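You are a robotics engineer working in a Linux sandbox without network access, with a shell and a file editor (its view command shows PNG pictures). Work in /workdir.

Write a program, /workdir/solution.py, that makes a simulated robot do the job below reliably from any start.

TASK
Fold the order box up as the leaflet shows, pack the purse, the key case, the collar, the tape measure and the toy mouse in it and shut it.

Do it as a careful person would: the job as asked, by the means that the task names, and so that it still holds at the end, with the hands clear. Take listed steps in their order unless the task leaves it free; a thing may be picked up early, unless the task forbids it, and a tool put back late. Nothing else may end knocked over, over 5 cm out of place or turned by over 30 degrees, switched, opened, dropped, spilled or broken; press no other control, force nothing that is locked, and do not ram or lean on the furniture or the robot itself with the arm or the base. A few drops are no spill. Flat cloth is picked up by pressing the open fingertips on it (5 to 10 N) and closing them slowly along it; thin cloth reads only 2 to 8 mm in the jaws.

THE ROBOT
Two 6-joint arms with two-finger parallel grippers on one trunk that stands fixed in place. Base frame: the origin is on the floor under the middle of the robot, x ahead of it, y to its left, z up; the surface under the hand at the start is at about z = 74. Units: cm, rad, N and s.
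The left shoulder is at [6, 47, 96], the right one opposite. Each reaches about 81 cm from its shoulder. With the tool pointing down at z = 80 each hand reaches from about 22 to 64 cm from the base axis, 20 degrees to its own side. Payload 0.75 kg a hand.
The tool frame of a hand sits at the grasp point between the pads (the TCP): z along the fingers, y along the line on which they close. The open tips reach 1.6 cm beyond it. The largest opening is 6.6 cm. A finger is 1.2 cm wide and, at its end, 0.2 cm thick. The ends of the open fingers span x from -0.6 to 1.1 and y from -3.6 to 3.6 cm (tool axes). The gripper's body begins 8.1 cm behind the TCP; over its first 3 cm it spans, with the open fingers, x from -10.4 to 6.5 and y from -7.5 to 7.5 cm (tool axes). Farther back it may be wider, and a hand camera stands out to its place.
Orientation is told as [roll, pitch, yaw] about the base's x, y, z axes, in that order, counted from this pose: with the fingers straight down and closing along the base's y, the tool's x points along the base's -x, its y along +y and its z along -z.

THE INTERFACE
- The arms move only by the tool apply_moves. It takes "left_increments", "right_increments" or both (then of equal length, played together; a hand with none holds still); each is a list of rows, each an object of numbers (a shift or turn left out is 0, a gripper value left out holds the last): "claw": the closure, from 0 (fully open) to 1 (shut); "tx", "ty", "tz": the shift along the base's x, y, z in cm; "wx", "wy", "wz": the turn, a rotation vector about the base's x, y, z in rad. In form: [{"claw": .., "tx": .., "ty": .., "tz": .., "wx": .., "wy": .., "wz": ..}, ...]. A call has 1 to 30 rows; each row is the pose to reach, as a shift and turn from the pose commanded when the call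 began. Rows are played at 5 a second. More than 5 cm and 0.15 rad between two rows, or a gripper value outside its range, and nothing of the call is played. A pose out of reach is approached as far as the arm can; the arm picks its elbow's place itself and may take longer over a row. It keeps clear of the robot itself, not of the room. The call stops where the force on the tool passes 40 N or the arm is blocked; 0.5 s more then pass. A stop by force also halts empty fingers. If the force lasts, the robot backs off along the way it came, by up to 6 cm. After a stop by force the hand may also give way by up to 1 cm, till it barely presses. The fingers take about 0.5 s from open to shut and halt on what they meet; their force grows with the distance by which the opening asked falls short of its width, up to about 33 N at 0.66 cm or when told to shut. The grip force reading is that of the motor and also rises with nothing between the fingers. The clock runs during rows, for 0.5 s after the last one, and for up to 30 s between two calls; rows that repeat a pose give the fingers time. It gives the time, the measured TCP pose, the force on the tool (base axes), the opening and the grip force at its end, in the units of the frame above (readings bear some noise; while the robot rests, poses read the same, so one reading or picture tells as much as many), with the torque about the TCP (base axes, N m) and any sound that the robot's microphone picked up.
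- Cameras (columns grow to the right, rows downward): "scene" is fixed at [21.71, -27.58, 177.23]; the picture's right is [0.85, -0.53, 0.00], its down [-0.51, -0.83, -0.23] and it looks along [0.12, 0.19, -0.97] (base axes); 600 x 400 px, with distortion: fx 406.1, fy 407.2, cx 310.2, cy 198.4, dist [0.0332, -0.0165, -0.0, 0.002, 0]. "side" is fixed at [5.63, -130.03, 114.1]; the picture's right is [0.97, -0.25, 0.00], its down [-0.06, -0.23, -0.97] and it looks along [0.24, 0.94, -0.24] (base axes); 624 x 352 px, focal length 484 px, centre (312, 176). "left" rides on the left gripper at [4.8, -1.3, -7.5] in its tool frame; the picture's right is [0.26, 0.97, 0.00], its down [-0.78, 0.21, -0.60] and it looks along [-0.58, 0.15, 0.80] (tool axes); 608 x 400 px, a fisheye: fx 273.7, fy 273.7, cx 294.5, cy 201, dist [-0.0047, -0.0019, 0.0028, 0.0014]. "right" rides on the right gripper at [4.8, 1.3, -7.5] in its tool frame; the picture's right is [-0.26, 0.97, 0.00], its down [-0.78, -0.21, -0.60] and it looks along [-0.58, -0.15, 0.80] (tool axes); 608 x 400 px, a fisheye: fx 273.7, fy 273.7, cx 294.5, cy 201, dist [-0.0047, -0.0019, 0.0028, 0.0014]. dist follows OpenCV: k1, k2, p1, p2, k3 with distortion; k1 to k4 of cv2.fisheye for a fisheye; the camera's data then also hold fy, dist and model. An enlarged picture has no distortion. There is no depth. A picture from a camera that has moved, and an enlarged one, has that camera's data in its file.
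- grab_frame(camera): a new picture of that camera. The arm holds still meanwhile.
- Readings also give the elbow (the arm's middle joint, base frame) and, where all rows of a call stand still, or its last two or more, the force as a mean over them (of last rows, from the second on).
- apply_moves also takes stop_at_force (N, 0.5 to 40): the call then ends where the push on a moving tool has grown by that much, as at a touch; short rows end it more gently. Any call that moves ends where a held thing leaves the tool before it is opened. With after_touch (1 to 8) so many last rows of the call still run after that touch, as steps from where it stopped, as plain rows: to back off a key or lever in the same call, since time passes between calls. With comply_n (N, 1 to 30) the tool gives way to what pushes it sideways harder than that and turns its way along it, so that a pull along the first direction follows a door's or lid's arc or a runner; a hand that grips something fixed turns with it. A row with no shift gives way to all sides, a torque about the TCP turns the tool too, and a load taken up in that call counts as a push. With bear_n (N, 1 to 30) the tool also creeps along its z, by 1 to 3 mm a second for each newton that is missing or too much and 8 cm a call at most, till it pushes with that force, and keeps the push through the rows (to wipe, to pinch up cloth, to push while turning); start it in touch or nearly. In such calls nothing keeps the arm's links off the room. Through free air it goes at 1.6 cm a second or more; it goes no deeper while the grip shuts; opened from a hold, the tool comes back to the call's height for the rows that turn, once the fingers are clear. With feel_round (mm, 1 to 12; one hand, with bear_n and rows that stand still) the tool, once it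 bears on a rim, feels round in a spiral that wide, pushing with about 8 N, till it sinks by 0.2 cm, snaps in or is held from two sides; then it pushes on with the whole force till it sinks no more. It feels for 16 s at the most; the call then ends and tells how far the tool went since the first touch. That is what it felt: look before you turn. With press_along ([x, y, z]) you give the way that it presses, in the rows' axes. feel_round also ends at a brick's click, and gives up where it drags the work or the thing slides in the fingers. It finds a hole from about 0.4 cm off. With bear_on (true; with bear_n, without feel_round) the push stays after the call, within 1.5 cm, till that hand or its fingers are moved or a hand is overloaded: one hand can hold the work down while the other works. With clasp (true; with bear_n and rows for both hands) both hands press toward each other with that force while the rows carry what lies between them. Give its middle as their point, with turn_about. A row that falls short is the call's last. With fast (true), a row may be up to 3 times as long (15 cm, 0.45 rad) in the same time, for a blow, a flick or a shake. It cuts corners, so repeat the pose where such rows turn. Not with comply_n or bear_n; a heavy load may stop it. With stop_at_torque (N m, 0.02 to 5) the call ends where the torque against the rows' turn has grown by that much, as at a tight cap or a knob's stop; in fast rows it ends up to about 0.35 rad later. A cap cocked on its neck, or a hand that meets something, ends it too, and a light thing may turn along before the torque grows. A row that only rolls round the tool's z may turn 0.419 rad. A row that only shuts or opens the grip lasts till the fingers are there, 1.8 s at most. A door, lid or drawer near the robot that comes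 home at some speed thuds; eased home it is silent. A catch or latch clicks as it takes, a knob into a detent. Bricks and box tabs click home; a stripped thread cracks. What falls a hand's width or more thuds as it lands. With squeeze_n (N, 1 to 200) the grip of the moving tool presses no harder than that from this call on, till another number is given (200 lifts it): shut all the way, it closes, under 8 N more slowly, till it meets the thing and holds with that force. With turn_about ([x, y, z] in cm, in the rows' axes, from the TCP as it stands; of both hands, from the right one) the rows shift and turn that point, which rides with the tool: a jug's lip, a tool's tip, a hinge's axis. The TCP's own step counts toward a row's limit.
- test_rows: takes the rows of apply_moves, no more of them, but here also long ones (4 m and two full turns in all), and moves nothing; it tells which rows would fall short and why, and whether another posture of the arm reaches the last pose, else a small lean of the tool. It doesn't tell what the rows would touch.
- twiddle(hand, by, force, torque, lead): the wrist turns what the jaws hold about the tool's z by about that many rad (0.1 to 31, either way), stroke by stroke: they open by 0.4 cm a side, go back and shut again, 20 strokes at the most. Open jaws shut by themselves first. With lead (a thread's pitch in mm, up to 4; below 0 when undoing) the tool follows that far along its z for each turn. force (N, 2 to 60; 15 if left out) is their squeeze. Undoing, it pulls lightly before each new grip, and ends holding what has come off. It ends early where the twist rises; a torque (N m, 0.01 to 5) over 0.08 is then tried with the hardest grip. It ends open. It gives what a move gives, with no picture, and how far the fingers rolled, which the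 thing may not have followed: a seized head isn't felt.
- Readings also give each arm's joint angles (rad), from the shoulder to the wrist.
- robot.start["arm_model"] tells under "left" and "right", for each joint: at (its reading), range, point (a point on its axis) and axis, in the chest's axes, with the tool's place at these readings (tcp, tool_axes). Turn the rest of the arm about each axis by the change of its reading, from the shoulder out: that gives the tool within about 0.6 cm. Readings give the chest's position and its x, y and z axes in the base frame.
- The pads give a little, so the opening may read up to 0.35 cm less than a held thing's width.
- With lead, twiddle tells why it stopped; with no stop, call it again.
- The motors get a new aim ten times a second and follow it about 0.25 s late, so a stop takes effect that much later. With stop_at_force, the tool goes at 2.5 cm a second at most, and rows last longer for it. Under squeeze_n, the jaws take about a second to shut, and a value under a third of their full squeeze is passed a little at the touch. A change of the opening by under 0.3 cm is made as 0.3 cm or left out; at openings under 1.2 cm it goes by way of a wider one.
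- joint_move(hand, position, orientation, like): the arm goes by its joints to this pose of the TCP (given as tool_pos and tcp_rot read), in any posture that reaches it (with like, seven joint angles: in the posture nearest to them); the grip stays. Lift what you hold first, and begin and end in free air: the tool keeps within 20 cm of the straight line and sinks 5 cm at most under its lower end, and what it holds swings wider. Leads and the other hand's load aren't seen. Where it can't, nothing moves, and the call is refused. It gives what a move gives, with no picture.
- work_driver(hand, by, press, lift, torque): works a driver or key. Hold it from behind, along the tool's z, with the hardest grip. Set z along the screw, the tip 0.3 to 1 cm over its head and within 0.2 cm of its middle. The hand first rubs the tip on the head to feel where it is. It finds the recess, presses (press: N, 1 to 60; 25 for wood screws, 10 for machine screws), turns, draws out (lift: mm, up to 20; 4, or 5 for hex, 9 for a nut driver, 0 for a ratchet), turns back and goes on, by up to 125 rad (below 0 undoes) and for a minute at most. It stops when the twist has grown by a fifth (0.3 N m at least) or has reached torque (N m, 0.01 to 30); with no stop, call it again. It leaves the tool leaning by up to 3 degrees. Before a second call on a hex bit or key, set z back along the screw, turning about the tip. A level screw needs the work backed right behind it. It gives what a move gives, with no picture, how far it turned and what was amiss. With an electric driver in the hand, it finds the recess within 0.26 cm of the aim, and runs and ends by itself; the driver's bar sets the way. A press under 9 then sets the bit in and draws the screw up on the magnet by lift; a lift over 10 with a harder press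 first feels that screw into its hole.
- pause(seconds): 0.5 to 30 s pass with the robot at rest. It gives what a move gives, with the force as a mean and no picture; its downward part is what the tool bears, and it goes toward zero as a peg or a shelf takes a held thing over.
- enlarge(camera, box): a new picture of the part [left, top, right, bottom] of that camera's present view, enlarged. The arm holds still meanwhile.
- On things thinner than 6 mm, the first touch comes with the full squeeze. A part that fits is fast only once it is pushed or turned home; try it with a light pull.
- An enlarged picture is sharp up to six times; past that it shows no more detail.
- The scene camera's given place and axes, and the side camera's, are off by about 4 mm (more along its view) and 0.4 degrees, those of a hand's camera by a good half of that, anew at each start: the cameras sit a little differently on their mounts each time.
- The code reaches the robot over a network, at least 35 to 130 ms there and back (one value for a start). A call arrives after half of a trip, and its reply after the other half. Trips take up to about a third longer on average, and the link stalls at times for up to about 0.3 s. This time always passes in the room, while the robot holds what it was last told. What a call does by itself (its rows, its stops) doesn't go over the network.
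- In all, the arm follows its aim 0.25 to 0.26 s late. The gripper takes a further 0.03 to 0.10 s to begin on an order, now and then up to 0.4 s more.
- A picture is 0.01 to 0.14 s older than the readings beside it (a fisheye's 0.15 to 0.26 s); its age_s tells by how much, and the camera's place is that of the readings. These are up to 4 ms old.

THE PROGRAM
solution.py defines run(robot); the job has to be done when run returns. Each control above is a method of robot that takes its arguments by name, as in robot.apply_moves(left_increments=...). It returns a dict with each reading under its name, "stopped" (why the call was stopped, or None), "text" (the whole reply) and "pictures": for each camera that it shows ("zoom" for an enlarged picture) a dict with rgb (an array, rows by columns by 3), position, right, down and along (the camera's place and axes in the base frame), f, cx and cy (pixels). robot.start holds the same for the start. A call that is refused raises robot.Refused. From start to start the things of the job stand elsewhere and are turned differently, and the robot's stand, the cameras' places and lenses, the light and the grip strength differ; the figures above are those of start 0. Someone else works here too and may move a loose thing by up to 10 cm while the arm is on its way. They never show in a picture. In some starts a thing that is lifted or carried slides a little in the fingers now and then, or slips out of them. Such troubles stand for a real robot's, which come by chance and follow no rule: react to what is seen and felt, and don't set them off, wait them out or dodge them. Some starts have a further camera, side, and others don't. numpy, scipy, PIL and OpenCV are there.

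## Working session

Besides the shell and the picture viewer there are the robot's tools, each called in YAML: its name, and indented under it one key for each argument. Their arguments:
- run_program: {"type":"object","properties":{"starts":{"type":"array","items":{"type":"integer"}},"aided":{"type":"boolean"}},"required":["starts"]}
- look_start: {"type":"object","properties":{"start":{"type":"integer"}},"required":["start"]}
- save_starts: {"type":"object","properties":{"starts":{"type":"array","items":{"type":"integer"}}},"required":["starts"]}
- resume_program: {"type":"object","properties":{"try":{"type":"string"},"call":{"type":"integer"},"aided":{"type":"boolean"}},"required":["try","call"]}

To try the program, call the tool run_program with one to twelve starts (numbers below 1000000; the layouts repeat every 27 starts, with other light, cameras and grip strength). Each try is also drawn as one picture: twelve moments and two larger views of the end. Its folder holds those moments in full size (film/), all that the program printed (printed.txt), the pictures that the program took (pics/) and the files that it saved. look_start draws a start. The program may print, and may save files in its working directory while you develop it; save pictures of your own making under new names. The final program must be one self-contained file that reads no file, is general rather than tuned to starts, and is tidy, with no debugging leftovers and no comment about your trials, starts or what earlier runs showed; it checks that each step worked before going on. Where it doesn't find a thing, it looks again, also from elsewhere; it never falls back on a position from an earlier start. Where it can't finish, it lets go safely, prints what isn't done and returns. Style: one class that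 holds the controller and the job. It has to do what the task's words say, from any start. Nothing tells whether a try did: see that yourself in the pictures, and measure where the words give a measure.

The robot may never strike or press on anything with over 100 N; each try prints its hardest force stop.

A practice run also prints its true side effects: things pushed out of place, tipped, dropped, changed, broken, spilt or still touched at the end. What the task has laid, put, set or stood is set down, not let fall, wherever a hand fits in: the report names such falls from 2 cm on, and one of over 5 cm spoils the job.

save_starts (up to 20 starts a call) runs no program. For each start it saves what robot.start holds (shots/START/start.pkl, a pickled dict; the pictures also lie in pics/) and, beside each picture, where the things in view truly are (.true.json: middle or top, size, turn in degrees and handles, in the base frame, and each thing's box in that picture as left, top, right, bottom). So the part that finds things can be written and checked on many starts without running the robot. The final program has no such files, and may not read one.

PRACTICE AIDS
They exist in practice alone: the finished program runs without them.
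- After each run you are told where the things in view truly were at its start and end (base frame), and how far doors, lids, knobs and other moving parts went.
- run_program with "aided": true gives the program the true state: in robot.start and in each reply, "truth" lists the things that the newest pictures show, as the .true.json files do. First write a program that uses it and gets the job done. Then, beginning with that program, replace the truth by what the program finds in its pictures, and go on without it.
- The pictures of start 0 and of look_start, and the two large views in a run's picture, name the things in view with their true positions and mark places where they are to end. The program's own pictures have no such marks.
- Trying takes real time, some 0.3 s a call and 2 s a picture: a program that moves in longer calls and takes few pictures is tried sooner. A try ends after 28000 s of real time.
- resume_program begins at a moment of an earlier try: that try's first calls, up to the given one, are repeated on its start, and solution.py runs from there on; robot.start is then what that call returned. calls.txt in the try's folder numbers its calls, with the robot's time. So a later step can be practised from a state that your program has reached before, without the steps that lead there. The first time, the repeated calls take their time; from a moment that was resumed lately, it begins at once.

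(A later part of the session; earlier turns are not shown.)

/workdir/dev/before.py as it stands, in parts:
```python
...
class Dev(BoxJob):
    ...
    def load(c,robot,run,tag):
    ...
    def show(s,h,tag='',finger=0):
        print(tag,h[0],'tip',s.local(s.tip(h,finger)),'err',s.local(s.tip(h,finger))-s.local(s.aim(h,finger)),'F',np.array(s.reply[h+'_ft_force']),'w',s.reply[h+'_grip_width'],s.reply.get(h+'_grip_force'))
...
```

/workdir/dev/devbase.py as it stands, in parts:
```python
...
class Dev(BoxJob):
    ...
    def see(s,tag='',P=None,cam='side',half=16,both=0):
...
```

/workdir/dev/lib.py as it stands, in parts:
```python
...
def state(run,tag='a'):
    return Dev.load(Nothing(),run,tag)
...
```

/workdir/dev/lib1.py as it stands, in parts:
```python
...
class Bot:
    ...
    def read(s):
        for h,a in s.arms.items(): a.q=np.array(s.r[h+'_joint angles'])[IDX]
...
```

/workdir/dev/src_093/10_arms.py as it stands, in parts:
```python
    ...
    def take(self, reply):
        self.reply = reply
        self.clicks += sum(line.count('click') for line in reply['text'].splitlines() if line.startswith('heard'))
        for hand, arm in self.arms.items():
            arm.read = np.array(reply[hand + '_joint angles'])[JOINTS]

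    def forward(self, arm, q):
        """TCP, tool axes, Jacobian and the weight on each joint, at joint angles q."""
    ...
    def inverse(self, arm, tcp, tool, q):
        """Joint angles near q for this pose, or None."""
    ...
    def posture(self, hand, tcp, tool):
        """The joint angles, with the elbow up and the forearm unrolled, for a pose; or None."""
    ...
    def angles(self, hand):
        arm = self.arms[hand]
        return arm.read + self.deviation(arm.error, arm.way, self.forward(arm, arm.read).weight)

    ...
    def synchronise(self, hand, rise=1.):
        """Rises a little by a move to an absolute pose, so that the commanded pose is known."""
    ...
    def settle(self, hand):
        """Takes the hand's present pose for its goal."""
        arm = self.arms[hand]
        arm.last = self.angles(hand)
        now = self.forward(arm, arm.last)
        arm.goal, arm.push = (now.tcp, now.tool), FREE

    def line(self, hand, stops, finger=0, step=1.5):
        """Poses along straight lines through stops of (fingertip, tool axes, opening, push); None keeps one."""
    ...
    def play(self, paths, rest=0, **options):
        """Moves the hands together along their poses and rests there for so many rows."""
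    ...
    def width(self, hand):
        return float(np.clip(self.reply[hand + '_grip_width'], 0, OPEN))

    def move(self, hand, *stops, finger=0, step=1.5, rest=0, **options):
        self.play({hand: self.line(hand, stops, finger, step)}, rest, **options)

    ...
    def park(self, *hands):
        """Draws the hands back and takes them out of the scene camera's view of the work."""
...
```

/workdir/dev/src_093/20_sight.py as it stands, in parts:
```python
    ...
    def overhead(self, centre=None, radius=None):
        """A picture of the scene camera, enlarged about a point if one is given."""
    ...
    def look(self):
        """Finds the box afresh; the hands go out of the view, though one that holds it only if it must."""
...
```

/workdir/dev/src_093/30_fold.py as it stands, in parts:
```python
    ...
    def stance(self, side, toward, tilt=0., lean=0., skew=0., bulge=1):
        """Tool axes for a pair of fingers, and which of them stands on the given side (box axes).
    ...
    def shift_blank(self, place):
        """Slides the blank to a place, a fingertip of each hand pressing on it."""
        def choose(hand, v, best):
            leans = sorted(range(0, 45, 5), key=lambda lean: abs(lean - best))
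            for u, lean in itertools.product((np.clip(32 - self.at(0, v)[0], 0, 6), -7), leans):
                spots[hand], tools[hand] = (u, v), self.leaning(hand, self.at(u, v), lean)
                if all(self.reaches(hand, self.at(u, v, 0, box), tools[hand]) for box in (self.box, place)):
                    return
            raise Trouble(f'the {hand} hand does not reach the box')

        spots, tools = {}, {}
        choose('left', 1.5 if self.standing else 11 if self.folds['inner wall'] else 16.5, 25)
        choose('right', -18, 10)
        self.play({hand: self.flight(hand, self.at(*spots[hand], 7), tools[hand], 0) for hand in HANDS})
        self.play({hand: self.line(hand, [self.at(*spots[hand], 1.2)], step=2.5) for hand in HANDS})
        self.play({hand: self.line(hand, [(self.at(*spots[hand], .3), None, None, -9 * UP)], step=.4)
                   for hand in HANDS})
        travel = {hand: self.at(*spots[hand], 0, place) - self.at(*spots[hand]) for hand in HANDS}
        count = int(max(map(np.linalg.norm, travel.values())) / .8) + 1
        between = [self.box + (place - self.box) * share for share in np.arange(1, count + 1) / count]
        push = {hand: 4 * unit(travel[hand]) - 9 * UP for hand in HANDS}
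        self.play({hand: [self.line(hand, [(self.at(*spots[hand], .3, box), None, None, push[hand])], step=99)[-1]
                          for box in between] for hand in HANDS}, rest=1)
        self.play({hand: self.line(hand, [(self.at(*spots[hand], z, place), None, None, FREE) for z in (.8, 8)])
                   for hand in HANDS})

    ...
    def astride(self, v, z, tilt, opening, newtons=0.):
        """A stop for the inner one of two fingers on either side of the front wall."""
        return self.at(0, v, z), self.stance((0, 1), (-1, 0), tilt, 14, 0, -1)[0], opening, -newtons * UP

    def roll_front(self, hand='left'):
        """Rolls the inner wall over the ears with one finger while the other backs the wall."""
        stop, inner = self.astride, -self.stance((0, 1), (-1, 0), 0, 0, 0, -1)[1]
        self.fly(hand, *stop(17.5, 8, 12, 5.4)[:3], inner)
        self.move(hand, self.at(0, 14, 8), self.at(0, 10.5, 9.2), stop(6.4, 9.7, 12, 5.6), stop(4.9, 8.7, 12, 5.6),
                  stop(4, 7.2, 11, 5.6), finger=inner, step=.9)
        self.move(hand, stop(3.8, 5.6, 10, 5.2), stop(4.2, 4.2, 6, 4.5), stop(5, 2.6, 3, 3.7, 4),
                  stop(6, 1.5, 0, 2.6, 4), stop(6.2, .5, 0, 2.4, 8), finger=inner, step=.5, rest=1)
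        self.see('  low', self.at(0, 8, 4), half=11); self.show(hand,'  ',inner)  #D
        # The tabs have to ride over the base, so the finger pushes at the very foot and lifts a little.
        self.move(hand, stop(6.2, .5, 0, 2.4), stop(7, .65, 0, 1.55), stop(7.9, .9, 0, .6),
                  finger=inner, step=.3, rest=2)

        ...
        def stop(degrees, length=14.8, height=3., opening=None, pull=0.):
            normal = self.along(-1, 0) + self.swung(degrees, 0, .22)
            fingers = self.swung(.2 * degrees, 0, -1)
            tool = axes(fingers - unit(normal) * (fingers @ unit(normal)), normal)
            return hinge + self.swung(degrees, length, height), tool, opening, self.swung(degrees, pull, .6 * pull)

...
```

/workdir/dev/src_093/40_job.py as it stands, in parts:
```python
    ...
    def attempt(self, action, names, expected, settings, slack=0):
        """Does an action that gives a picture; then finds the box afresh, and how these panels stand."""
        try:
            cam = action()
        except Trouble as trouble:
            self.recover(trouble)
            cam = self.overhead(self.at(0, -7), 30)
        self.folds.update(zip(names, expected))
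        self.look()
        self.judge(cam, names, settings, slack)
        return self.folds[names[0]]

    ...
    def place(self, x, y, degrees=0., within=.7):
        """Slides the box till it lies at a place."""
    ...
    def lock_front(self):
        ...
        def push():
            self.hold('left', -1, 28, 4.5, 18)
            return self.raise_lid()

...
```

View /workdir/dev/v.png

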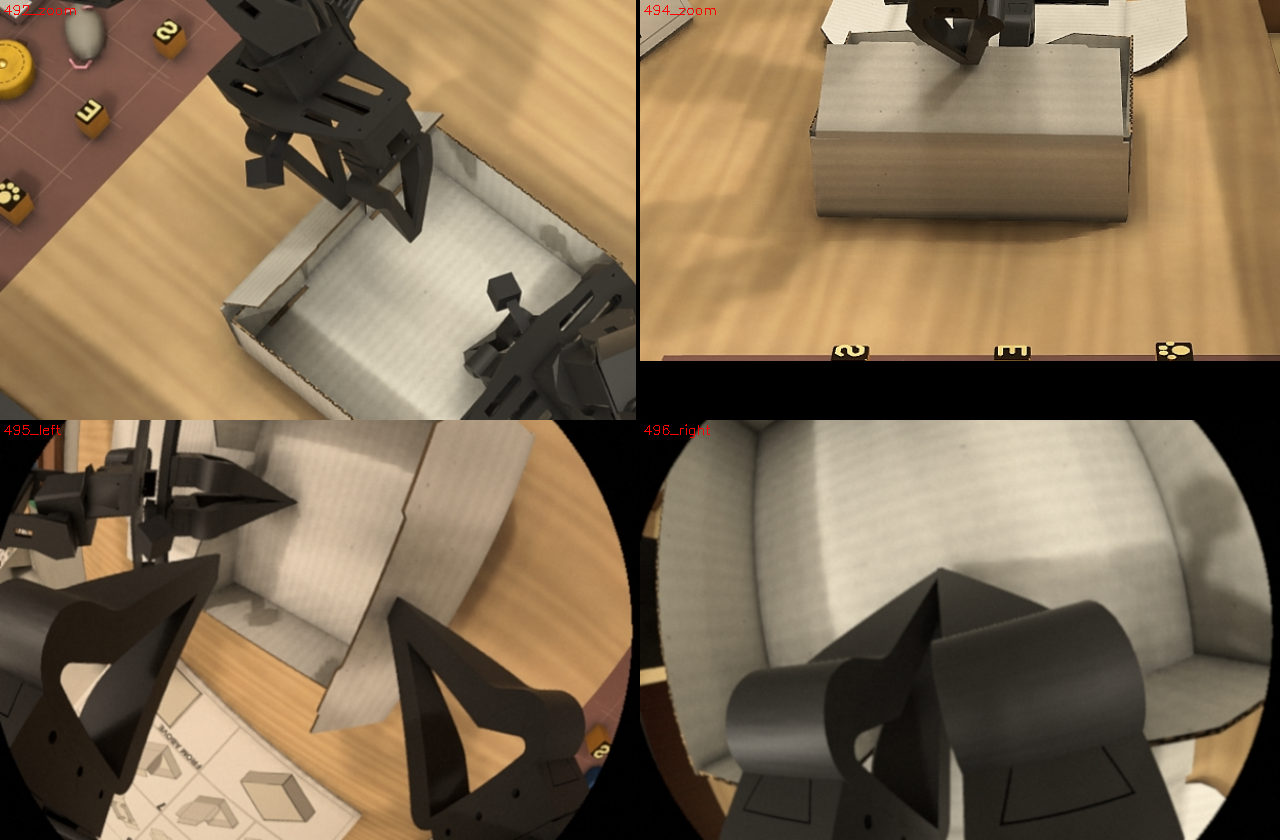

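```bash
cd /workdir; grep "touch\|calibrated" runs/094_start90/log.txt | cut -c1-120; grep "SAVED clear" runs/094_start90/log.txt; python3 - <<'EOF'
def sub(f,a,b):
    s=open(f).read(); assert s.count(a)==1,(f,a); open(f,'w').write(s.replace(a,b))
sub('src/30_fold.py','''        self.play({hand: self.line(hand, [(self.at(*spots[hand], .3), None, None, -9 * UP)], step=.4)
                   for hand in HANDS})
''','''        level = dict.fromkeys(HANDS, .3)
        for _ in range(2):      # a fingertip that sinks below its aim has not yet met the card
            self.play({hand: self.line(hand, [(self.at(*spots[hand], level[hand]), None, None, -9 * UP)], step=.4)
                       for hand in HANDS})
            level = {hand: min(level[hand], self.tip(hand)[2] - self.table) for hand in HANDS}
            print('  level', np.array(list(level.values())), end='')  #D
''')
sub('src/30_fold.py','''        self.play({hand: [self.line(hand, [(self.at(*spots[hand], .3, box), None, None, push[hand])], step=99)[-1]
                          for box in between] for hand in HANDS}, rest=1)
''','''        self.play({hand: [self.line(hand, [(self.at(*spots[hand], level[hand], box), None, None, push[hand])])[-1]
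                          for box in between] for hand in HANDS}, rest=1)
''')
sub('src/40_job.py','''            cam = self.overhead(self.at(0, -7), 30)
        self.folds.update(zip(names, expected))
''','''            cam, slack = self.overhead(self.at(0, -7), 30), 0
            settings = [setting for setting in settings if not 0 < setting[0] < 30]     # too slight to see from above
        self.folds.update(zip(names, expected))
''')
EOF
cat > dev/e36.py <<'EOF'
exec(open('/workdir/dev/lib.py').read())
j=state('094_start89','turn_ears')
for x in (40.5,38.5):
  j.box=np.array([x,-8.2,0])
  for tilt,lean in ((12,14),(30,0),(30,14),(38,0),(38,-8),(45,14),(45,0),(45,-10),(45,-20)):
    tool=j.stance((0,1),(-1,0),tilt,lean,0,-1)[0]; out=[]
    for v,z in ((19.7,5.6),(10.7,5.6),(6.8,5.9)):
        p=j.at(0,v,z); q=j.angles('left'); t0=j.stance((0,1),(-1,0),12,14,0,-1)[0]; q=j.posture('left',j.at(0,6,5)-t0@TIP,t0)
        q=j.inverse(j.arms['left'],p-tool@TIP,tool,q); out.append(None if q is None else q[2:])
    print(x,tilt,lean,*out)
EOF
python3 dev/e36.py; cat > dev/x9.py <<'EOF'
import contextlib
def run(robot):
    j=Dev.load(robot,'094_start90','clear_room'); j.place(36.7,-15.3,7)
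EOF
dev/mk.sh x9
```

```text
  calibrated 74.13 [] [0. 0. 0.] [0. 0. 0.]
  calibrated 74.18 [] [-0.   -0.03 -0.  ] [-0.  0. -0.]
  calibrated 74.18 [] [-0.01 -0.03 -0.  ] [-0. -0.  0.]
  calibrated 74.05 [] [-0.01 -0.05 -0.  ] [ 0.02 -0.02 -0.07]
  touch left [44.15 -3.56] 0.03
  touch left [32.86  0.52] 0.1
  touch right [ 44.01 -21.59] -0.15
  touch right [44.15 -3.56] -0.3
  touch right [32.86  0.52] -0.17
  calibrated 74.09 [-0.02  0.04 -0.   -0.06  0.04] [-0.01 -0.05 -0.05] [ 0.02 -0.01 -0.08]
SAVED clear_room call 107 t 199.8
40.5 12 14 [ 1.75 -0.07  0.57  0.89] [ 1.4  -0.11  0.74  1.03] [ 1.19 -0.12  0.85  1.07]
40.5 30 0 [1.77 0.74 0.65 0.05] [1.48 0.61 0.68 0.35] [1.32 0.53 0.73 0.48]
40.5 30 14 [1.95 0.84 0.29 0.01] [1.66 0.42 0.34 0.57] [1.5  0.28 0.41 0.75]
40.5 38 0 [ 1.84  1.05  0.64 -0.26] [1.58 0.91 0.62 0.04] [1.43 0.82 0.63 0.19]
40.5 38 -8 [ 1.72  0.94  0.83 -0.18] [1.45 0.87 0.82 0.07] [1.29 0.82 0.84 0.2 ]
40.5 45 14 [ 2.06  1.83  0.45 -0.98] [ 1.81  1.7   0.32 -0.69] [ 1.68  1.5   0.28 -0.43]
40.5 45 0 [ 1.89  1.29  0.69 -0.52] [ 1.64  1.21  0.62 -0.26] [ 1.51  1.12  0.6  -0.11]
40.5 45 -10 [ 1.73  1.1   0.9  -0.36] [ 1.48  1.06  0.85 -0.14] [ 1.34  1.02  0.85 -0.02]
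40.5 45 -20 [ 1.55  0.98  1.12 -0.26] [ 1.28  0.98  1.09 -0.05] [1.12 0.96 1.1  0.06]
38.5 12 14 [ 1.82 -0.09  0.54  0.94] [ 1.46 -0.13  0.72  1.08] [ 1.26 -0.13  0.82  1.11]
38.5 30 0 [1.85 0.78 0.61 0.04] [1.56 0.63 0.64 0.35] [1.4  0.55 0.68 0.48]
38.5 30 14 [ 2.01  0.9   0.25 -0.02] [1.72 0.4  0.3  0.6 ] [1.57 0.25 0.37 0.8 ]
38.5 38 0 [ 1.91  1.1   0.61 -0.3 ] [1.65 0.96 0.58 0.01] [1.51 0.86 0.59 0.17]
38.5 38 -8 [ 1.8   0.98  0.79 -0.21] [1.53 0.91 0.78 0.04] [1.38 0.85 0.79 0.17]
38.5 45 14 [ 2.13  1.94  0.45 -1.07] [ 1.87  1.84  0.31 -0.81] [ 1.74  1.64  0.25 -0.56]
38.5 45 0 [ 1.96  1.35  0.66 -0.58] [ 1.72  1.27  0.59 -0.32] [ 1.58  1.18  0.57 -0.16]
38.5 45 -10 [ 1.81  1.14  0.87 -0.41] [ 1.56  1.11  0.82 -0.18] [ 1.43  1.06  0.81 -0.06]
38.5 45 -20 [ 1.64  1.01  1.08 -0.3 ] [ 1.38  1.01  1.05 -0.09] [1.23 0.99 1.06 0.02]
```

```bash
cd /workdir; python3 - <<'EOF'
def sub(f,a,b):
    s=open(f).read(); assert s.count(a)==1,(f,a); open(f,'w').write(s.replace(a,b))
sub('src/30_fold.py','''        return self.at(0, v, z), self.stance((0, 1), (-1, 0), tilt, 14, 0, -1)[0], opening, -newtons * UP
''','''        tool, _ = self.stance((0, 1), (-1, 0), tilt, np.interp(tilt, (12, 45), (14, 0)), 0, -1)
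        return self.at(0, v, z), tool, opening, -newtons * UP
''')
sub('src/30_fold.py','''        self.fly(hand, *stop(17.5, 8, 12, 5.4)[:3], inner)
        self.move(hand, self.at(0, 14, 8), self.at(0, 10.5, 9.2), stop(6.4, 9.7, 12, 5.6), stop(4.9, 8.7, 12, 5.6),
                  stop(4, 7.2, 11, 5.6), finger=inner, step=.9)
        self.move(hand, stop(3.8, 5.6, 10, 5.2), stop(4.2, 4.2, 6, 4.5), stop(5, 2.6, 3, 3.7, 4),
''','''        self.fly(hand, *stop(17.5, 8, 45, OPEN)[:3], inner)
        self.move(hand, self.at(0, 8.3, 8), self.at(0, 6.3, 8.4), stop(4.6, 7.3, 33, 5.3), finger=inner, step=.9)
        self.see('  over', self.at(0, 8, 4), half=11); self.show(hand,'  ',inner)  #D
        self.move(hand, stop(4.1, 5.6, 14, 4.9), stop(4.2, 4.2, 6, 4.5), stop(5, 2.6, 3, 3.7, 4),
''')
EOF
cat > dev/x9.py <<'EOF'
def run(robot):
    if robot.start['time']<400:
        j=Dev.load(robot,'094_start90','clear_room'); j.place(36.7,-15.3,7); return
    j=Dev.load(robot,'094_start89','turn_ears'); j.take(robot.start); j.verbose=1; j.only=('front','top','inner')
    for h,a in j.arms.items():
        p=j.forward(a,a.read); a.command,a.origin,a.lost,a.opening=a.read.copy(),(p.tcp,p.tool),True,j.width(h); j.settle(h)
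    j.synchronise('right',3); j.park('left','right')
    if robot.start['time']>1000: j.folds.update({'front wall':50,'wall top':52,'inner wall':61})
    j.look(); j.see('begin',j.at(0,8,4),half=11)
    j.lock_front()
EOF
dev/mk.sh x9
```

```text
(no output)
```

resume_program:
  try: "094_start90"
  call: 107
  aided: true

```text
start 90: the program ran to its end; ended at 220 s after 8 calls; force stops 0; side effects: none; picture: runs/097_start90/film.png
truly, at the start (base frame, cm): order box middle [32.7, -17.2, 74.1], turned 160.0 degrees; purse middle [41.8, 8.5, 74.9], turned -178.0 degrees; order box inside top [32.7, -17.3, 74.2], turned 160.0 degrees; key case middle [43.4, 18.1, 74.9], turned 5.0 degrees; collar middle [25.2, 20.1, 74.8], turned -68.0 degrees; tape measure middle [57.0, 13.1, 74.8], turned -50.0 degrees; toy mouse middle [56.8, 0.8, 74.9], turned -140.0 degrees; brass e type middle [36.8, 30.0, 75.1], turned -90.0 degrees; brass s type middle [44.8, 30.0, 75.1], turned -90.0 degrees; brass paw type middle [28.8, 30.0, 75.1], turned -90.0 degrees; order box front wall middle [36.5, -6.6, 74.1], turned to -0.0 degrees (shut 90.0, open 0.0); order box wall top middle [37.5, -3.9, 74.1], turned to -0.0 degrees (shut 90.0, open 0.0); order box right side middle [21.6, -13.1, 74.1], turned to -0.0 degrees (shut 90.0, open 0.0); brass h type middle [28.8, 35.5, 75.1], turned -90.0 degrees; order box left side middle [43.8, -21.2, 74.1], turned to -0.0 degrees (shut 90.0, open 0.0); order box right front ear middle [25.5, -2.7, 74.1], turned to -0.0 degrees (shut 90.0, open 0.0)
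truly, at the end (base frame, cm): order box middle [36.0, -15.0, 74.1], turned -172.0 degrees; purse middle [51.2, 20.3, 74.9], turned -169.0 degrees; order box inside top [36.0, -15.2, 74.2], turned -172.0 degrees; key case middle [43.4, 18.1, 74.9], turned 5.0 degrees; collar middle [25.2, 20.1, 74.8], turned -68.0 degrees; tape measure middle [57.0, 13.1, 74.8], turned -50.0 degrees; toy mouse middle [40.9, 25.1, 74.9], turned -148.0 degrees; oil bottle middle [22.3, -63.3, 77.9], turned -90.0 degrees; thumb nut middle [28.8, 44.0, 74.8], turned -90.0 degrees; end stop middle [28.8, 53.2, 74.7], turned -90.0 degrees; brass h type middle [28.8, 35.5, 75.1], turned -90.0 degrees; order box right lid wing middle [28.2, -38.7, 74.1], turned to 0.2 degrees (shut 90.0, open 0.0); order box lid flap middle [40.4, -47.1, 74.1], turned to 0.3 degrees (shut 90.0, open 0.0); brass paw type middle [28.8, 30.0, 75.1], turned -90.0 degrees; type holder middle [42.8, 49.5, 76.0], turned -90.0 degrees; dubbin tin middle [22.3, -70.5, 75.4], turned -90.0 degrees
truly, parts that move: order box front wall turns from 90 (shut) to 0 (open) degrees: -0 at the start, -0.1 to -0 on the way, 0 at the end; order box wall top turns from 90 (shut) to 0 (open) degrees: -0 at the start, -0.2 to -0 on the way, -0.1 at the end; order box right side turns from 90 (shut) to 0 (open) degrees: -0 at the start, -0 to -0 on the way, 0 at the end; order box left side turns from 90 (shut) to 0 (open) degrees: -0 at the start, -0 to -0 on the way, 0 at the end; order box right front ear turns from 90 (shut) to 0 (open) degrees: -0 at the start, -0 to 0.1 on the way, 0.1 at the end; order box lid flap turns from 90 (shut) to 0 (open) degrees: 0 at the start, 0 to 0.3 on the way, 0.3 at the end; order box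 left lid wing turns from 90 (shut) to 0 (open) degrees: 0 at the start, 0 to 0.1 on the way, 0 at the end; order box lid turns from 90 (shut) to 0 (open) degrees: -0 at the start, -0 to 0.1 on the way, 0 at the end
  level [0.3  0.12]  level [0.29 0.1 ]look 115 t220 [ 35.95 -15.43   7.81] err [-0.77 -0.96] -0.2 q347/347
```

resume_program:
  try: "093_start89"
  call: 432
  aided: true

```text
start 89: the program crashed; ended at 1194 s after 131 calls; force stops 0; side effects: order box is still touched; picture: runs/098_start89/film.png
truly, at the start (base frame, cm): order box middle [35.6, -26.8, 74.1], turned -149.0 degrees; purse middle [24.8, 12.1, 74.9], turned 122.0 degrees; order box inside top [35.6, -26.9, 74.2], turned -149.0 degrees; key case middle [36.4, 0.9, 74.9], turned 31.0 degrees; collar middle [25.7, 2.5, 74.8], turned -122.0 degrees; tape measure middle [50.7, 11.5, 74.8], turned 25.0 degrees; toy mouse middle [38.0, 12.0, 74.9], turned 65.0 degrees; order box left side middle [45.7, -20.8, 74.1], turned to -0.0 degrees (shut 90.0, open 0.0); order box left front ear middle [40.0, -11.2, 74.1], turned to -0.0 degrees (shut 90.0, open 0.0); order box front wall middle [29.9, -17.2, 74.1], turned to -0.0 degrees (shut 90.0, open 0.0); order box left back ear middle [51.4, -30.3, 74.1], turned to 0.0 degrees (shut 90.0, open 0.0); order box back wall middle [41.3, -36.4, 74.1], turned to -0.0 degrees (shut 90.0, open 0.0); order box wall top middle [28.4, -14.7, 74.1], turned to -0.0 degrees (shut 90.0, open 0.0); order box inner wall middle [26.9, -12.2, 74.1], turned to -0.0 degrees (shut 90.0, open 0.0); order box right side middle [25.4, -32.9, 74.1], turned to -0.0 degrees (shut 90.0, open 0.0); brass e type middle [36.8, 20.0,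 75.1], turned -90.0 degrees
truly, at the end (base frame, cm): order box middle [39.2, -8.3, 74.1], turned 176.0 degrees; purse middle [49.0, 26.2, 74.9], turned 110.0 degrees; order box inside top [39.2, -8.4, 74.2], turned 176.0 degrees; key case middle [35.5, 41.7, 74.9], turned 29.0 degrees; collar middle [35.4, 34.6, 74.8], turned -131.0 degrees; tape measure middle [36.3, 27.7, 74.8], turned 15.0 degrees; toy mouse middle [41.8, 25.5, 74.9], turned 52.0 degrees; order box back wall middle [38.3, -19.5, 74.1], turned to 0.1 degrees (shut 90.0, open 0.0); order box right back ear middle [32.3, -16.1, 76.8], turned to 87.7 degrees (shut 90.0, open 0.0); order box left back ear middle [44.7, -17.1, 76.8], turned to 87.6 degrees (shut 90.0, open 0.0); order box right side middle [30.1, -7.6, 76.8], turned to 89.5 degrees (shut 90.0, open 0.0); order box left side middle [48.2, -9.0, 76.8], turned to 90.4 degrees (shut 90.0, open 0.0); order box right front ear middle [33.6, 0.4, 76.8], turned to 89.1 degrees (shut 90.0, open 0.0); order box left front ear middle [45.9, -0.5, 76.8], turned to 88.2 degrees (shut 90.0, open 0.0); order box inner wall middle [39.9, 1.3, 79.8], turned to 74.4 degrees (shut 90.0, open 0.0); order box front wall middle [40.0, 1.9, 76.2], turned to 49.7 degrees (shut 90.0, open 0.0)
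truly, parts that move: order box left side turns from 90 (shut) to 0 (open) degrees: -0 at the start, -0 to 151.3 on the way, 90.4 at the end; order box left front ear turns from 90 (shut) to 0 (open) degrees: -0 at the start, -32.8 to 152.6 on the way, 88.2 at the end; order box front wall turns from 90 (shut) to 0 (open) degrees: -0 at the start, -0.2 to 90.5 on the way, 49.7 at the end; order box left back ear turns from 90 (shut) to 0 (open) degrees: 0 at the start, -32.7 to 154.7 on the way, 87.6 at the end; order box back wall turns from 90 (shut) to 0 (open) degrees: -0 at the start, -0.2 to 1.3 on the way, 0.1 at the end; order box wall top turns from 90 (shut) to 0 (open) degrees: -0 at the start, -0.2 to 55.2 on the way, 30.9 at the end; order box inner wall turns from 90 (shut) to 0 (open) degrees: -0 at the start, -0.3 to 128.4 on the way, 74.4 at the end; order box right side turns from 90 (shut) to 0 (open) degrees: -0 at the start, -0 to 148.7 on the way, 89.5 at the end
LFE90 RFE92 WT33 FW50 IW86 
look 488 t1108 [39.55 -8.4  -3.33] err [ 0.7  -0.21] 0.7 q137/146
JUDGE 16 front wall est [50, 52, 61] true [48.6, 30.7, 74.0]
SAVED j16 call 488 t 1107.8
  clicks 0
  over [39.0, -8.3, 74.1] -4 0 LFE89 RFE89 WT30 FW84 IW74 
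   l tip [0.17 4.76 7.28] err [ 0.17  0.16 -0.02] F [-8.5 10.7  3.5] w 5.28 0.4
  low [39.0, -8.3, 74.1] -4 0 LFE90 RFE90 WT44 FW89 IW116 
   l tip [-0.11  6.37  0.36] err [-0.11  0.17 -0.14] F [-4.8 11.5 13.4] w 2.34 0.0
NOTE 494 ['stopped in row 11 (left hand): the held thing left the tool; the commanded pose is now the measured one']
  pinched [39.1, -8.4, 74.2] -4 1 LFE90 RFE90 WT54 FW90 IW125 
 l tip [0.04 8.29 0.68] err [ 0.04  0.09 -0.22] F [ 10.8 -20.9  -6.8] w 0.53 22.7
  wiped [39.1, -8.3, 74.1] -4 0 LFE90 RFE90 WT55 FW90 IW124 
 l tip [-0.    8.4   0.43] err [-0.06  0.18 -0.02] F [-1.9  3.1 11.5] w 0.59 6.4
  seated [39.1, -8.3, 74.1] -4 0 LFE91 RFE92 WT33 FW49 IW86 
look 511 t1148 [39.68 -8.39 -3.8 ] err [ 0.73 -0.21] 0.2 q138/140
JUDGE 17 front wall est [50, 52, 61] true [49.0, 30.8, 74.2]
SAVED j17 call 511 t 1148.4
  clicks 0
  over [39.1, -8.3, 74.1] -4 0 LFE89 RFE89 WT31 FW84 IW74 
   l tip [-0.05  4.66  7.23] err [-0.05  0.06 -0.07] F [-7.9 11.   4. ] w 5.28 0.1
  low [39.1, -8.3, 74.1] -4 0 LFE90 RFE90 WT44 FW89 IW116 
   l tip [-0.19  6.37  0.42] err [-0.19  0.17 -0.08] F [-1.5  4.4 13.4] w 2.31 0.1
NOTE 517 ['stopped in row 12 (left hand): the held thing left the tool; the commanded pose is now the measured one']
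  pinched [39.2, -8.3, 74.2] -4 1 LFE90 RFE90 WT54 FW90 IW125 
 l tip [0.08 8.22 1.1 ] err [0.08 0.02 0.2 ] F [  9.6 -15.3  -9.3] w 0.63 2.9
  wiped [39.2, -8.3, 74.1] -4 0 LFE90 RFE90 WT55 FW90 IW124 
 l tip [0.06 8.44 0.62] err [-0.04  0.19 -0.09] F [-3.   4.3 10.8] w 0.59 5.6
  seated [39.2, -8.3, 74.1] -4 0 LFE91 RFE93 WT33 FW50 IW86 
look 534 t1194 [39.76 -8.43 -4.37] err [ 0.71 -0.24] -0.4 q139/142 NBE88/90
JUDGE 18 front wall est [50, 52, 61] true [49.7, 30.9, 74.4]
SAVED j18 call 534 t 1194.1
  clicks 0
Traceback (most recent call last):
  File "solution.py", line 1671, in run
    j.lock_front()
    ~~~~~~~~~~~~^^
  File "solution.py", line 1495, in lock_front
    raise Trouble('the front wall does not lock')
<run_path>.Trouble: the front wall does not lock
```

resume_program:
  try: "093_start89"
  call: 456
  aided: true

```text
start 89: the program crashed; ended at 1234 s after 123 calls; force stops 1, the hardest at 43 N; side effects: none; picture: runs/099_start89/film.png
truly, at the start (base frame, cm): order box middle [35.6, -26.8, 74.1], turned -149.0 degrees; purse middle [24.8, 12.1, 74.9], turned 122.0 degrees; order box inside top [35.6, -26.9, 74.2], turned -149.0 degrees; key case middle [36.4, 0.9, 74.9], turned 31.0 degrees; collar middle [25.7, 2.5, 74.8], turned -122.0 degrees; tape measure middle [50.7, 11.5, 74.8], turned 25.0 degrees; toy mouse middle [38.0, 12.0, 74.9], turned 65.0 degrees; order box left side middle [45.7, -20.8, 74.1], turned to -0.0 degrees (shut 90.0, open 0.0); order box left front ear middle [40.0, -11.2, 74.1], turned to -0.0 degrees (shut 90.0, open 0.0); order box front wall middle [29.9, -17.2, 74.1], turned to -0.0 degrees (shut 90.0, open 0.0); order box left back ear middle [51.4, -30.3, 74.1], turned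 to 0.0 degrees (shut 90.0, open 0.0); order box back wall middle [41.3, -36.4, 74.1], turned to -0.0 degrees (shut 90.0, open 0.0); order box wall top middle [28.4, -14.7, 74.1], turned to -0.0 degrees (shut 90.0, open 0.0); order box inner wall middle [26.9, -12.2, 74.1], turned to -0.0 degrees (shut 90.0, open 0.0); order box right side middle [25.4, -32.9, 74.1], turned to -0.0 degrees (shut 90.0, open 0.0); brass e type middle [36.8, 20.0, 75.1], turned -90.0 degrees
truly, at the end (base frame, cm): order box middle [39.6, -8.0, 74.1], turned 174.0 degrees; purse middle [49.0, 26.2, 74.9], turned 110.0 degrees; order box inside top [39.6, -8.1, 74.2], turned 174.0 degrees; key case middle [35.5, 41.7, 74.9], turned 29.0 degrees; collar middle [35.4, 34.6, 74.8], turned -131.0 degrees; tape measure middle [36.3, 27.7, 74.8], turned 15.0 degrees; toy mouse middle [41.8, 25.5, 74.9], turned 52.0 degrees; order box back wall middle [38.5, -19.1, 74.1], turned to -0.1 degrees (shut 90.0, open 0.0); order box right back ear middle [32.6, -15.7, 76.8], turned to 87.5 degrees (shut 90.0, open 0.0); order box left back ear middle [45.0, -16.9, 76.8], turned to 87.5 degrees (shut 90.0, open 0.0); order box right side middle [30.6, -7.1, 76.8], turned to 89.5 degrees (shut 90.0, open 0.0); order box left side middle [48.7, -8.9, 76.8], turned to 90.4 degrees (shut 90.0, open 0.0); order box right front ear middle [34.3, 0.9, 76.8], turned to 89.1 degrees (shut 90.0, open 0.0); order box left front ear middle [46.6, -0.4, 76.8], turned to 88.2 degrees (shut 90.0, open 0.0); order box inner wall middle [40.6, 1.6, 79.8], turned to 75.1 degrees (shut 90.0, open 0.0); order box front wall middle [40.7, 2.2, 76.2], turned to 49.3 degrees (shut 90.0, open 0.0)
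truly, parts that move: order box left side turns from 90 (shut) to 0 (open) degrees: -0 at the start, -0 to 90.4 on the way, 90.4 at the end; order box left front ear turns from 90 (shut) to 0 (open) degrees: -0 at the start, -0 to 92.6 on the way, 88.2 at the end; order box front wall turns from 90 (shut) to 0 (open) degrees: -0 at the start, -0 to 90.6 on the way, 49.3 at the end; order box left back ear turns from 90 (shut) to 0 (open) degrees: 0 at the start, 0 to 87.9 on the way, 87.5 at the end; order box back wall turns from 90 (shut) to 0 (open) degrees: -0 at the start, -0.1 to 1.4 on the way, -0.1 at the end; order box wall top turns from 90 (shut) to 0 (open) degrees: -0 at the start, -0 to 55.3 on the way, 31 at the end; order box inner wall turns from 90 (shut) to 0 (open) degrees: -0 at the start, -0 to 131.7 on the way, 75.1 at the end; order box right side turns from 90 (shut) to 0 (open) degrees: -0 at the start, -0 to 90.2 on the way, 89.5 at the end
err [ 0.7 -0.2] 0.3 q141/149
JUDGE 16 front wall est [50, 52, 61] true [49.3, 30.8, 75.1]
SAVED j16 call 481 t 1149.5
  clicks 0
  over [39.4, -8.2, 74.1] -5 0 LFE89 RFE89 WT31 FW82 IW75 
   l tip [0.09 4.8  7.34] err [0.09 0.2  0.04] F [-8.3 10.4  5.1] w 5.28 0.2
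  low [39.4, -8.2, 74.1] -5 0 LFE90 RFE90 WT43 FW89 IW117 
   l tip [-0.18  6.39  0.43] err [-0.18  0.19 -0.07] F [-4.8  6.8 14.4] w 2.31 0.1
NOTE 487 ['stopped in row 12 (left hand): the held thing left the tool; the commanded pose is now the measured one']
  pinched [39.4, -8.2, 74.2] -5 1 LFE90 RFE90 WT54 FW90 IW125 
 l tip [-0.07  8.3   0.77] err [-0.07  0.1  -0.13] F [  8.4 -15.8  -7.3] w 0.53 21.4
  wiped [39.4, -8.1, 74.1] -5 0 LFE90 RFE90 WT55 FW90 IW124 
 l tip [-0.14  8.45  0.44] err [-0.09  0.12 -0.01] F [-3.4  5.9  9.8] w 0.59 6.0
  seated [39.4, -8.1, 74.1] -5 0 LFE91 RFE92 WT33 FW50 IW86 
look 504 t1190 [40.01 -8.23 -5.14] err [ 0.76 -0.25] -0.1 q139/146 NBE88/90
JUDGE 17 front wall est [50, 52, 61] true [49.2, 30.8, 75.1]
SAVED j17 call 504 t 1189.7
  clicks 0
  over [39.4, -8.1, 74.1] -5 0 LFE89 RFE89 WT31 FW85 IW75 
   l tip [0.01 4.58 7.3 ] err [ 0.01 -0.02 -0.  ] F [-10.1  11.4   3.9] w 5.28 0.0
  low [39.4, -8.1, 74.1] -5 0 LFE90 RFE90 WT43 FW89 IW116 
   l tip [-0.32  6.33  0.36] err [-0.32  0.13 -0.14] F [ 1.3 -3.  15.4] w 2.42 0.0
  pinched [39.4, -8.2, 74.1] -5 0 LFE90 RFE90 WT55 FW90 IW125 
 l tip [-0.08  8.25  0.71] err [-0.08  0.05 -0.19] F [  8.1 -12.4  -2. ] w 0.59 2.8
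  wiped [39.4, -8.1, 74.1] -5 0 LFE90 RFE90 WT55 FW90 IW124 
 l tip [-0.15  8.4   0.38] err [-0.03  0.07  0.08] F [-5.2  6.6 22.4] w 0.59 7.4
NOTE 516 ['stopped in row 1 (left hand): the force on the tool passed its limit at 43 N (the readings are from after the stop); the commanded pose is now the measured one']
  seated [39.7, -8.1, 74.1] -6 0 LFE90 RFE91 WT33 FW50 IW86 
look 526 t1234 [40.28 -8.09 -5.85] err [ 0.82 -0.2 ] 0.2 q140/144
JUDGE 18 front wall est [50, 52, 61] true [49.3, 31.0, 75.1]
SAVED j18 call 526 t 1233.9
  clicks 0
Traceback (most recent call last):
  File "solution.py", line 1671, in run
    j.lock_front()
    ~~~~~~~~~~~~^^
  File "solution.py", line 1495, in lock_front
    raise Trouble('the front wall does not lock')
<run_path>.Trouble: the front wall does not lock
```

```bash
cd /workdir; head -16 runs/098_start89/printed.txt | cut -c1-150; ls runs/093_start89/pics/*right.png | sed 's/.*\///' | tr '\n' ' '; echo; grep -h "JUDGE.*inner wall" runs/09[014]_*/log.txt | awk '{printf "%s ",$NF}'; echo;  grep -B2 "JUDGE 1 " runs/094_start89/log.txt | cut -c1-150
```

```text
look 407 t965 [39.74 -8.   -2.48] err [ 0.89 -0.21] -0.5 q246/284 F12/12 FW87?/89 FWg16?/10
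begin [39.0, -7.9, 74.1] -2 0 LFE87? RFE89? IW12? A0
  up [39.0, -7.9, 74.1] -2 0 LFE89 RFE89? WT8 FW83 IW38 
  free [39.0, -8.0, 74.1] -2 0 LFE87 RFE89? FW44 IW24 
  over [38.9, -8.0, 74.1] -2 0 LFE90 RFE90 WT15 FW90 IW56 
   l tip [0.37 4.76 7.51] err [0.37 0.16 0.21] F [-7.9 10.5  3.9] w 5.28 0.0
  low [39.0, -8.0, 74.1] -2 0 LFE90 RFE90 WT32 FW90 IW128 
   l tip [-0.13  6.29  0.4 ] err [-0.13  0.09 -0.1 ] F [ 0.  -0.6 13.5] w 2.31 0.0
NOTE 425 ['stopped in row 12 (left hand): the held thing left the tool; the commanded pose is now the measured one']
  pinched [39.0, -8.0, 74.2] -3 1 LFE90 RFE90 WT54 FW90 IW126 
 l tip [-0.    8.2   0.81] err [-0.   -0.   -0.09] F [  7.5 -14.   -6.1] w 0.56 17.8
  wiped [38.9, -8.0, 74.1] -2 0 LFE90 RFE90 WT55 FW90 IW124 
 l tip [-0.12  8.25  0.44] err [-0.07  0.06 -0.01] F [-1.1  0.5 10.9] w 0.59 6.5
  seated [38.9, -8.1, 74.1] -3 0 LFE91 RFE92 WT32 FW49 IW87 
look 442 t1028 [39.51 -8.16 -2.47] err [ 0.76 -0.17] 0.5 q140/145 IW73/92 WT30?/88 FW48/90 FW90/91
JUDGE 14 front wall est [50, 52, 61] true [47.8, 29.9, 73.3]
000_right.png 028_right.png 031_right.png 033_right.png 036_right.png 039_right.png 041_right.png 212_right.png 245_right.png 276_right.png 299_right.png 331_right.png 363_right.png 387_right.png 416_right.png 431_right.png 441_right.png 450_right.png 460_right.png 
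[11.8] [11.0] [1.3] [-0.2] [11.4] [12.5] [12.4] [11.4] [11.6] [12.5] [10.6] [11.5] [12.1] [None] [11.7] [12.1] [12.1] [11.7] [11.9] [12.5] [11.6] [11.2] [12.2] [12.4] [11.9] [12.1] [None] 
  crack 10 [-0.18  1.2  23.47  6.23  6.12  6.58  6.51  6.12  6.12  5.32  5.25] g 3.6 F 12.0 [ 0.2  0.2  0.2 -0.2 -0.6]
look 170 t332 [ 37.   -16.56   8.  ] err [ 0.85 -0.17] 0.0 q328/328 IW12?/12
JUDGE 1 inner wall est [7] true [12.1]
```

```bash
cd /workdir; ls; ls dev | head -100; wc -l src/*; diff -r src dev/src_093
```

```text
__pycache__
dev
k.pkl
pics
runs
shots
solution.py
src
start0
__pycache__
after.py
before.py
blank.png
col.py
devbase.py
dry.py
dry2.py
dry3.py
dry4.py
e1.py
e10.py
e11.py
e12.py
e13.py
e14.py
e15.py
e16.py
e17.py
e18.py
e19.py
e2.py
e20.py
e21.py
e22.py
e23.py
e24.py
e25.py
e26.py
e27.py
e28.py
e29.py
e3.py
e30.py
e31.py
e32.py
e33.py
e34.py
e35.py
e36.py
e4.py
e5.py
e6.py
e7.py
e8.py
e9.py
final.py
final.sh
final_093.py
fit0.py
fit1.py
fit2.py
kin.py
kin2.py
kinc.py
lay.py
lib.py
lib0.py
lib1.py
m0.png
m1.png
m2.png
mk.sh
mont.py
mouse_set.pkl
same.py
set74.py
src_074
src_086
src_087
src_090
src_092
src_093
util.py
v.png
x1.py
x2.py
x3.py
x4.py
x5.py
x6.py
x7.py
x8.py
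x9.py
  200 src/00_head.py
  273 src/10_arms.py
  317 src/20_sight.py
  234 src/25_goods.py
  350 src/30_fold.py
  180 src/40_job.py
    3 src/90_tail.py
 1557 total
diff -r src/30_fold.py dev/src_093/30_fold.py
37,42c37,38
<         level = dict.fromkeys(HANDS, .3)
<         for _ in range(2):      # a fingertip that sinks below its aim has not yet met the card
<             self.play({hand: self.line(hand, [(self.at(*spots[hand], level[hand]), None, None, -9 * UP)], step=.4)
<                        for hand in HANDS})
<             level = {hand: min(level[hand], self.tip(hand)[2] - self.table) for hand in HANDS}
<             print('  level', np.array(list(level.values())), end='')  #D
---
>         self.play({hand: self.line(hand, [(self.at(*spots[hand], .3), None, None, -9 * UP)], step=.4)
>                    for hand in HANDS})
47c43
<         self.play({hand: [self.line(hand, [(self.at(*spots[hand], level[hand], box), None, None, push[hand])])[-1]
---
>         self.play({hand: [self.line(hand, [(self.at(*spots[hand], .3, box), None, None, push[hand])], step=99)[-1]
198,199c194
<         tool, _ = self.stance((0, 1), (-1, 0), tilt, np.interp(tilt, (12, 45), (14, 0)), 0, -1)
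<         return self.at(0, v, z), tool, opening, -newtons * UP
---
>         return self.at(0, v, z), self.stance((0, 1), (-1, 0), tilt, 14, 0, -1)[0], opening, -newtons * UP
204,207c199,202
<         self.fly(hand, *stop(17.5, 8, 45, OPEN)[:3], inner)
<         self.move(hand, self.at(0, 8.3, 8), self.at(0, 6.3, 8.4), stop(4.6, 7.3, 33, 5.3), finger=inner, step=.9)
<         self.see('  over', self.at(0, 8, 4), half=11); self.show(hand,'  ',inner)  #D
<         self.move(hand, stop(4.1, 5.6, 14, 4.9), stop(4.2, 4.2, 6, 4.5), stop(5, 2.6, 3, 3.7, 4),
---
>         self.fly(hand, *stop(17.5, 8, 12, 5.4)[:3], inner)
>         self.move(hand, self.at(0, 14, 8), self.at(0, 10.5, 9.2), stop(6.4, 9.7, 12, 5.6), stop(4.9, 8.7, 12, 5.6),
>                   stop(4, 7.2, 11, 5.6), finger=inner, step=.9)
>         self.move(hand, stop(3.8, 5.6, 10, 5.2), stop(4.2, 4.2, 6, 4.5), stop(5, 2.6, 3, 3.7, 4),
diff -r src/40_job.py dev/src_093/40_job.py
9,10c9
<             cam, slack = self.overhead(self.at(0, -7), 30), 0
<             settings = [setting for setting in settings if not 0 < setting[0] < 30]     # too slight to see from above
---
>             cam = self.overhead(self.at(0, -7), 30)
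```

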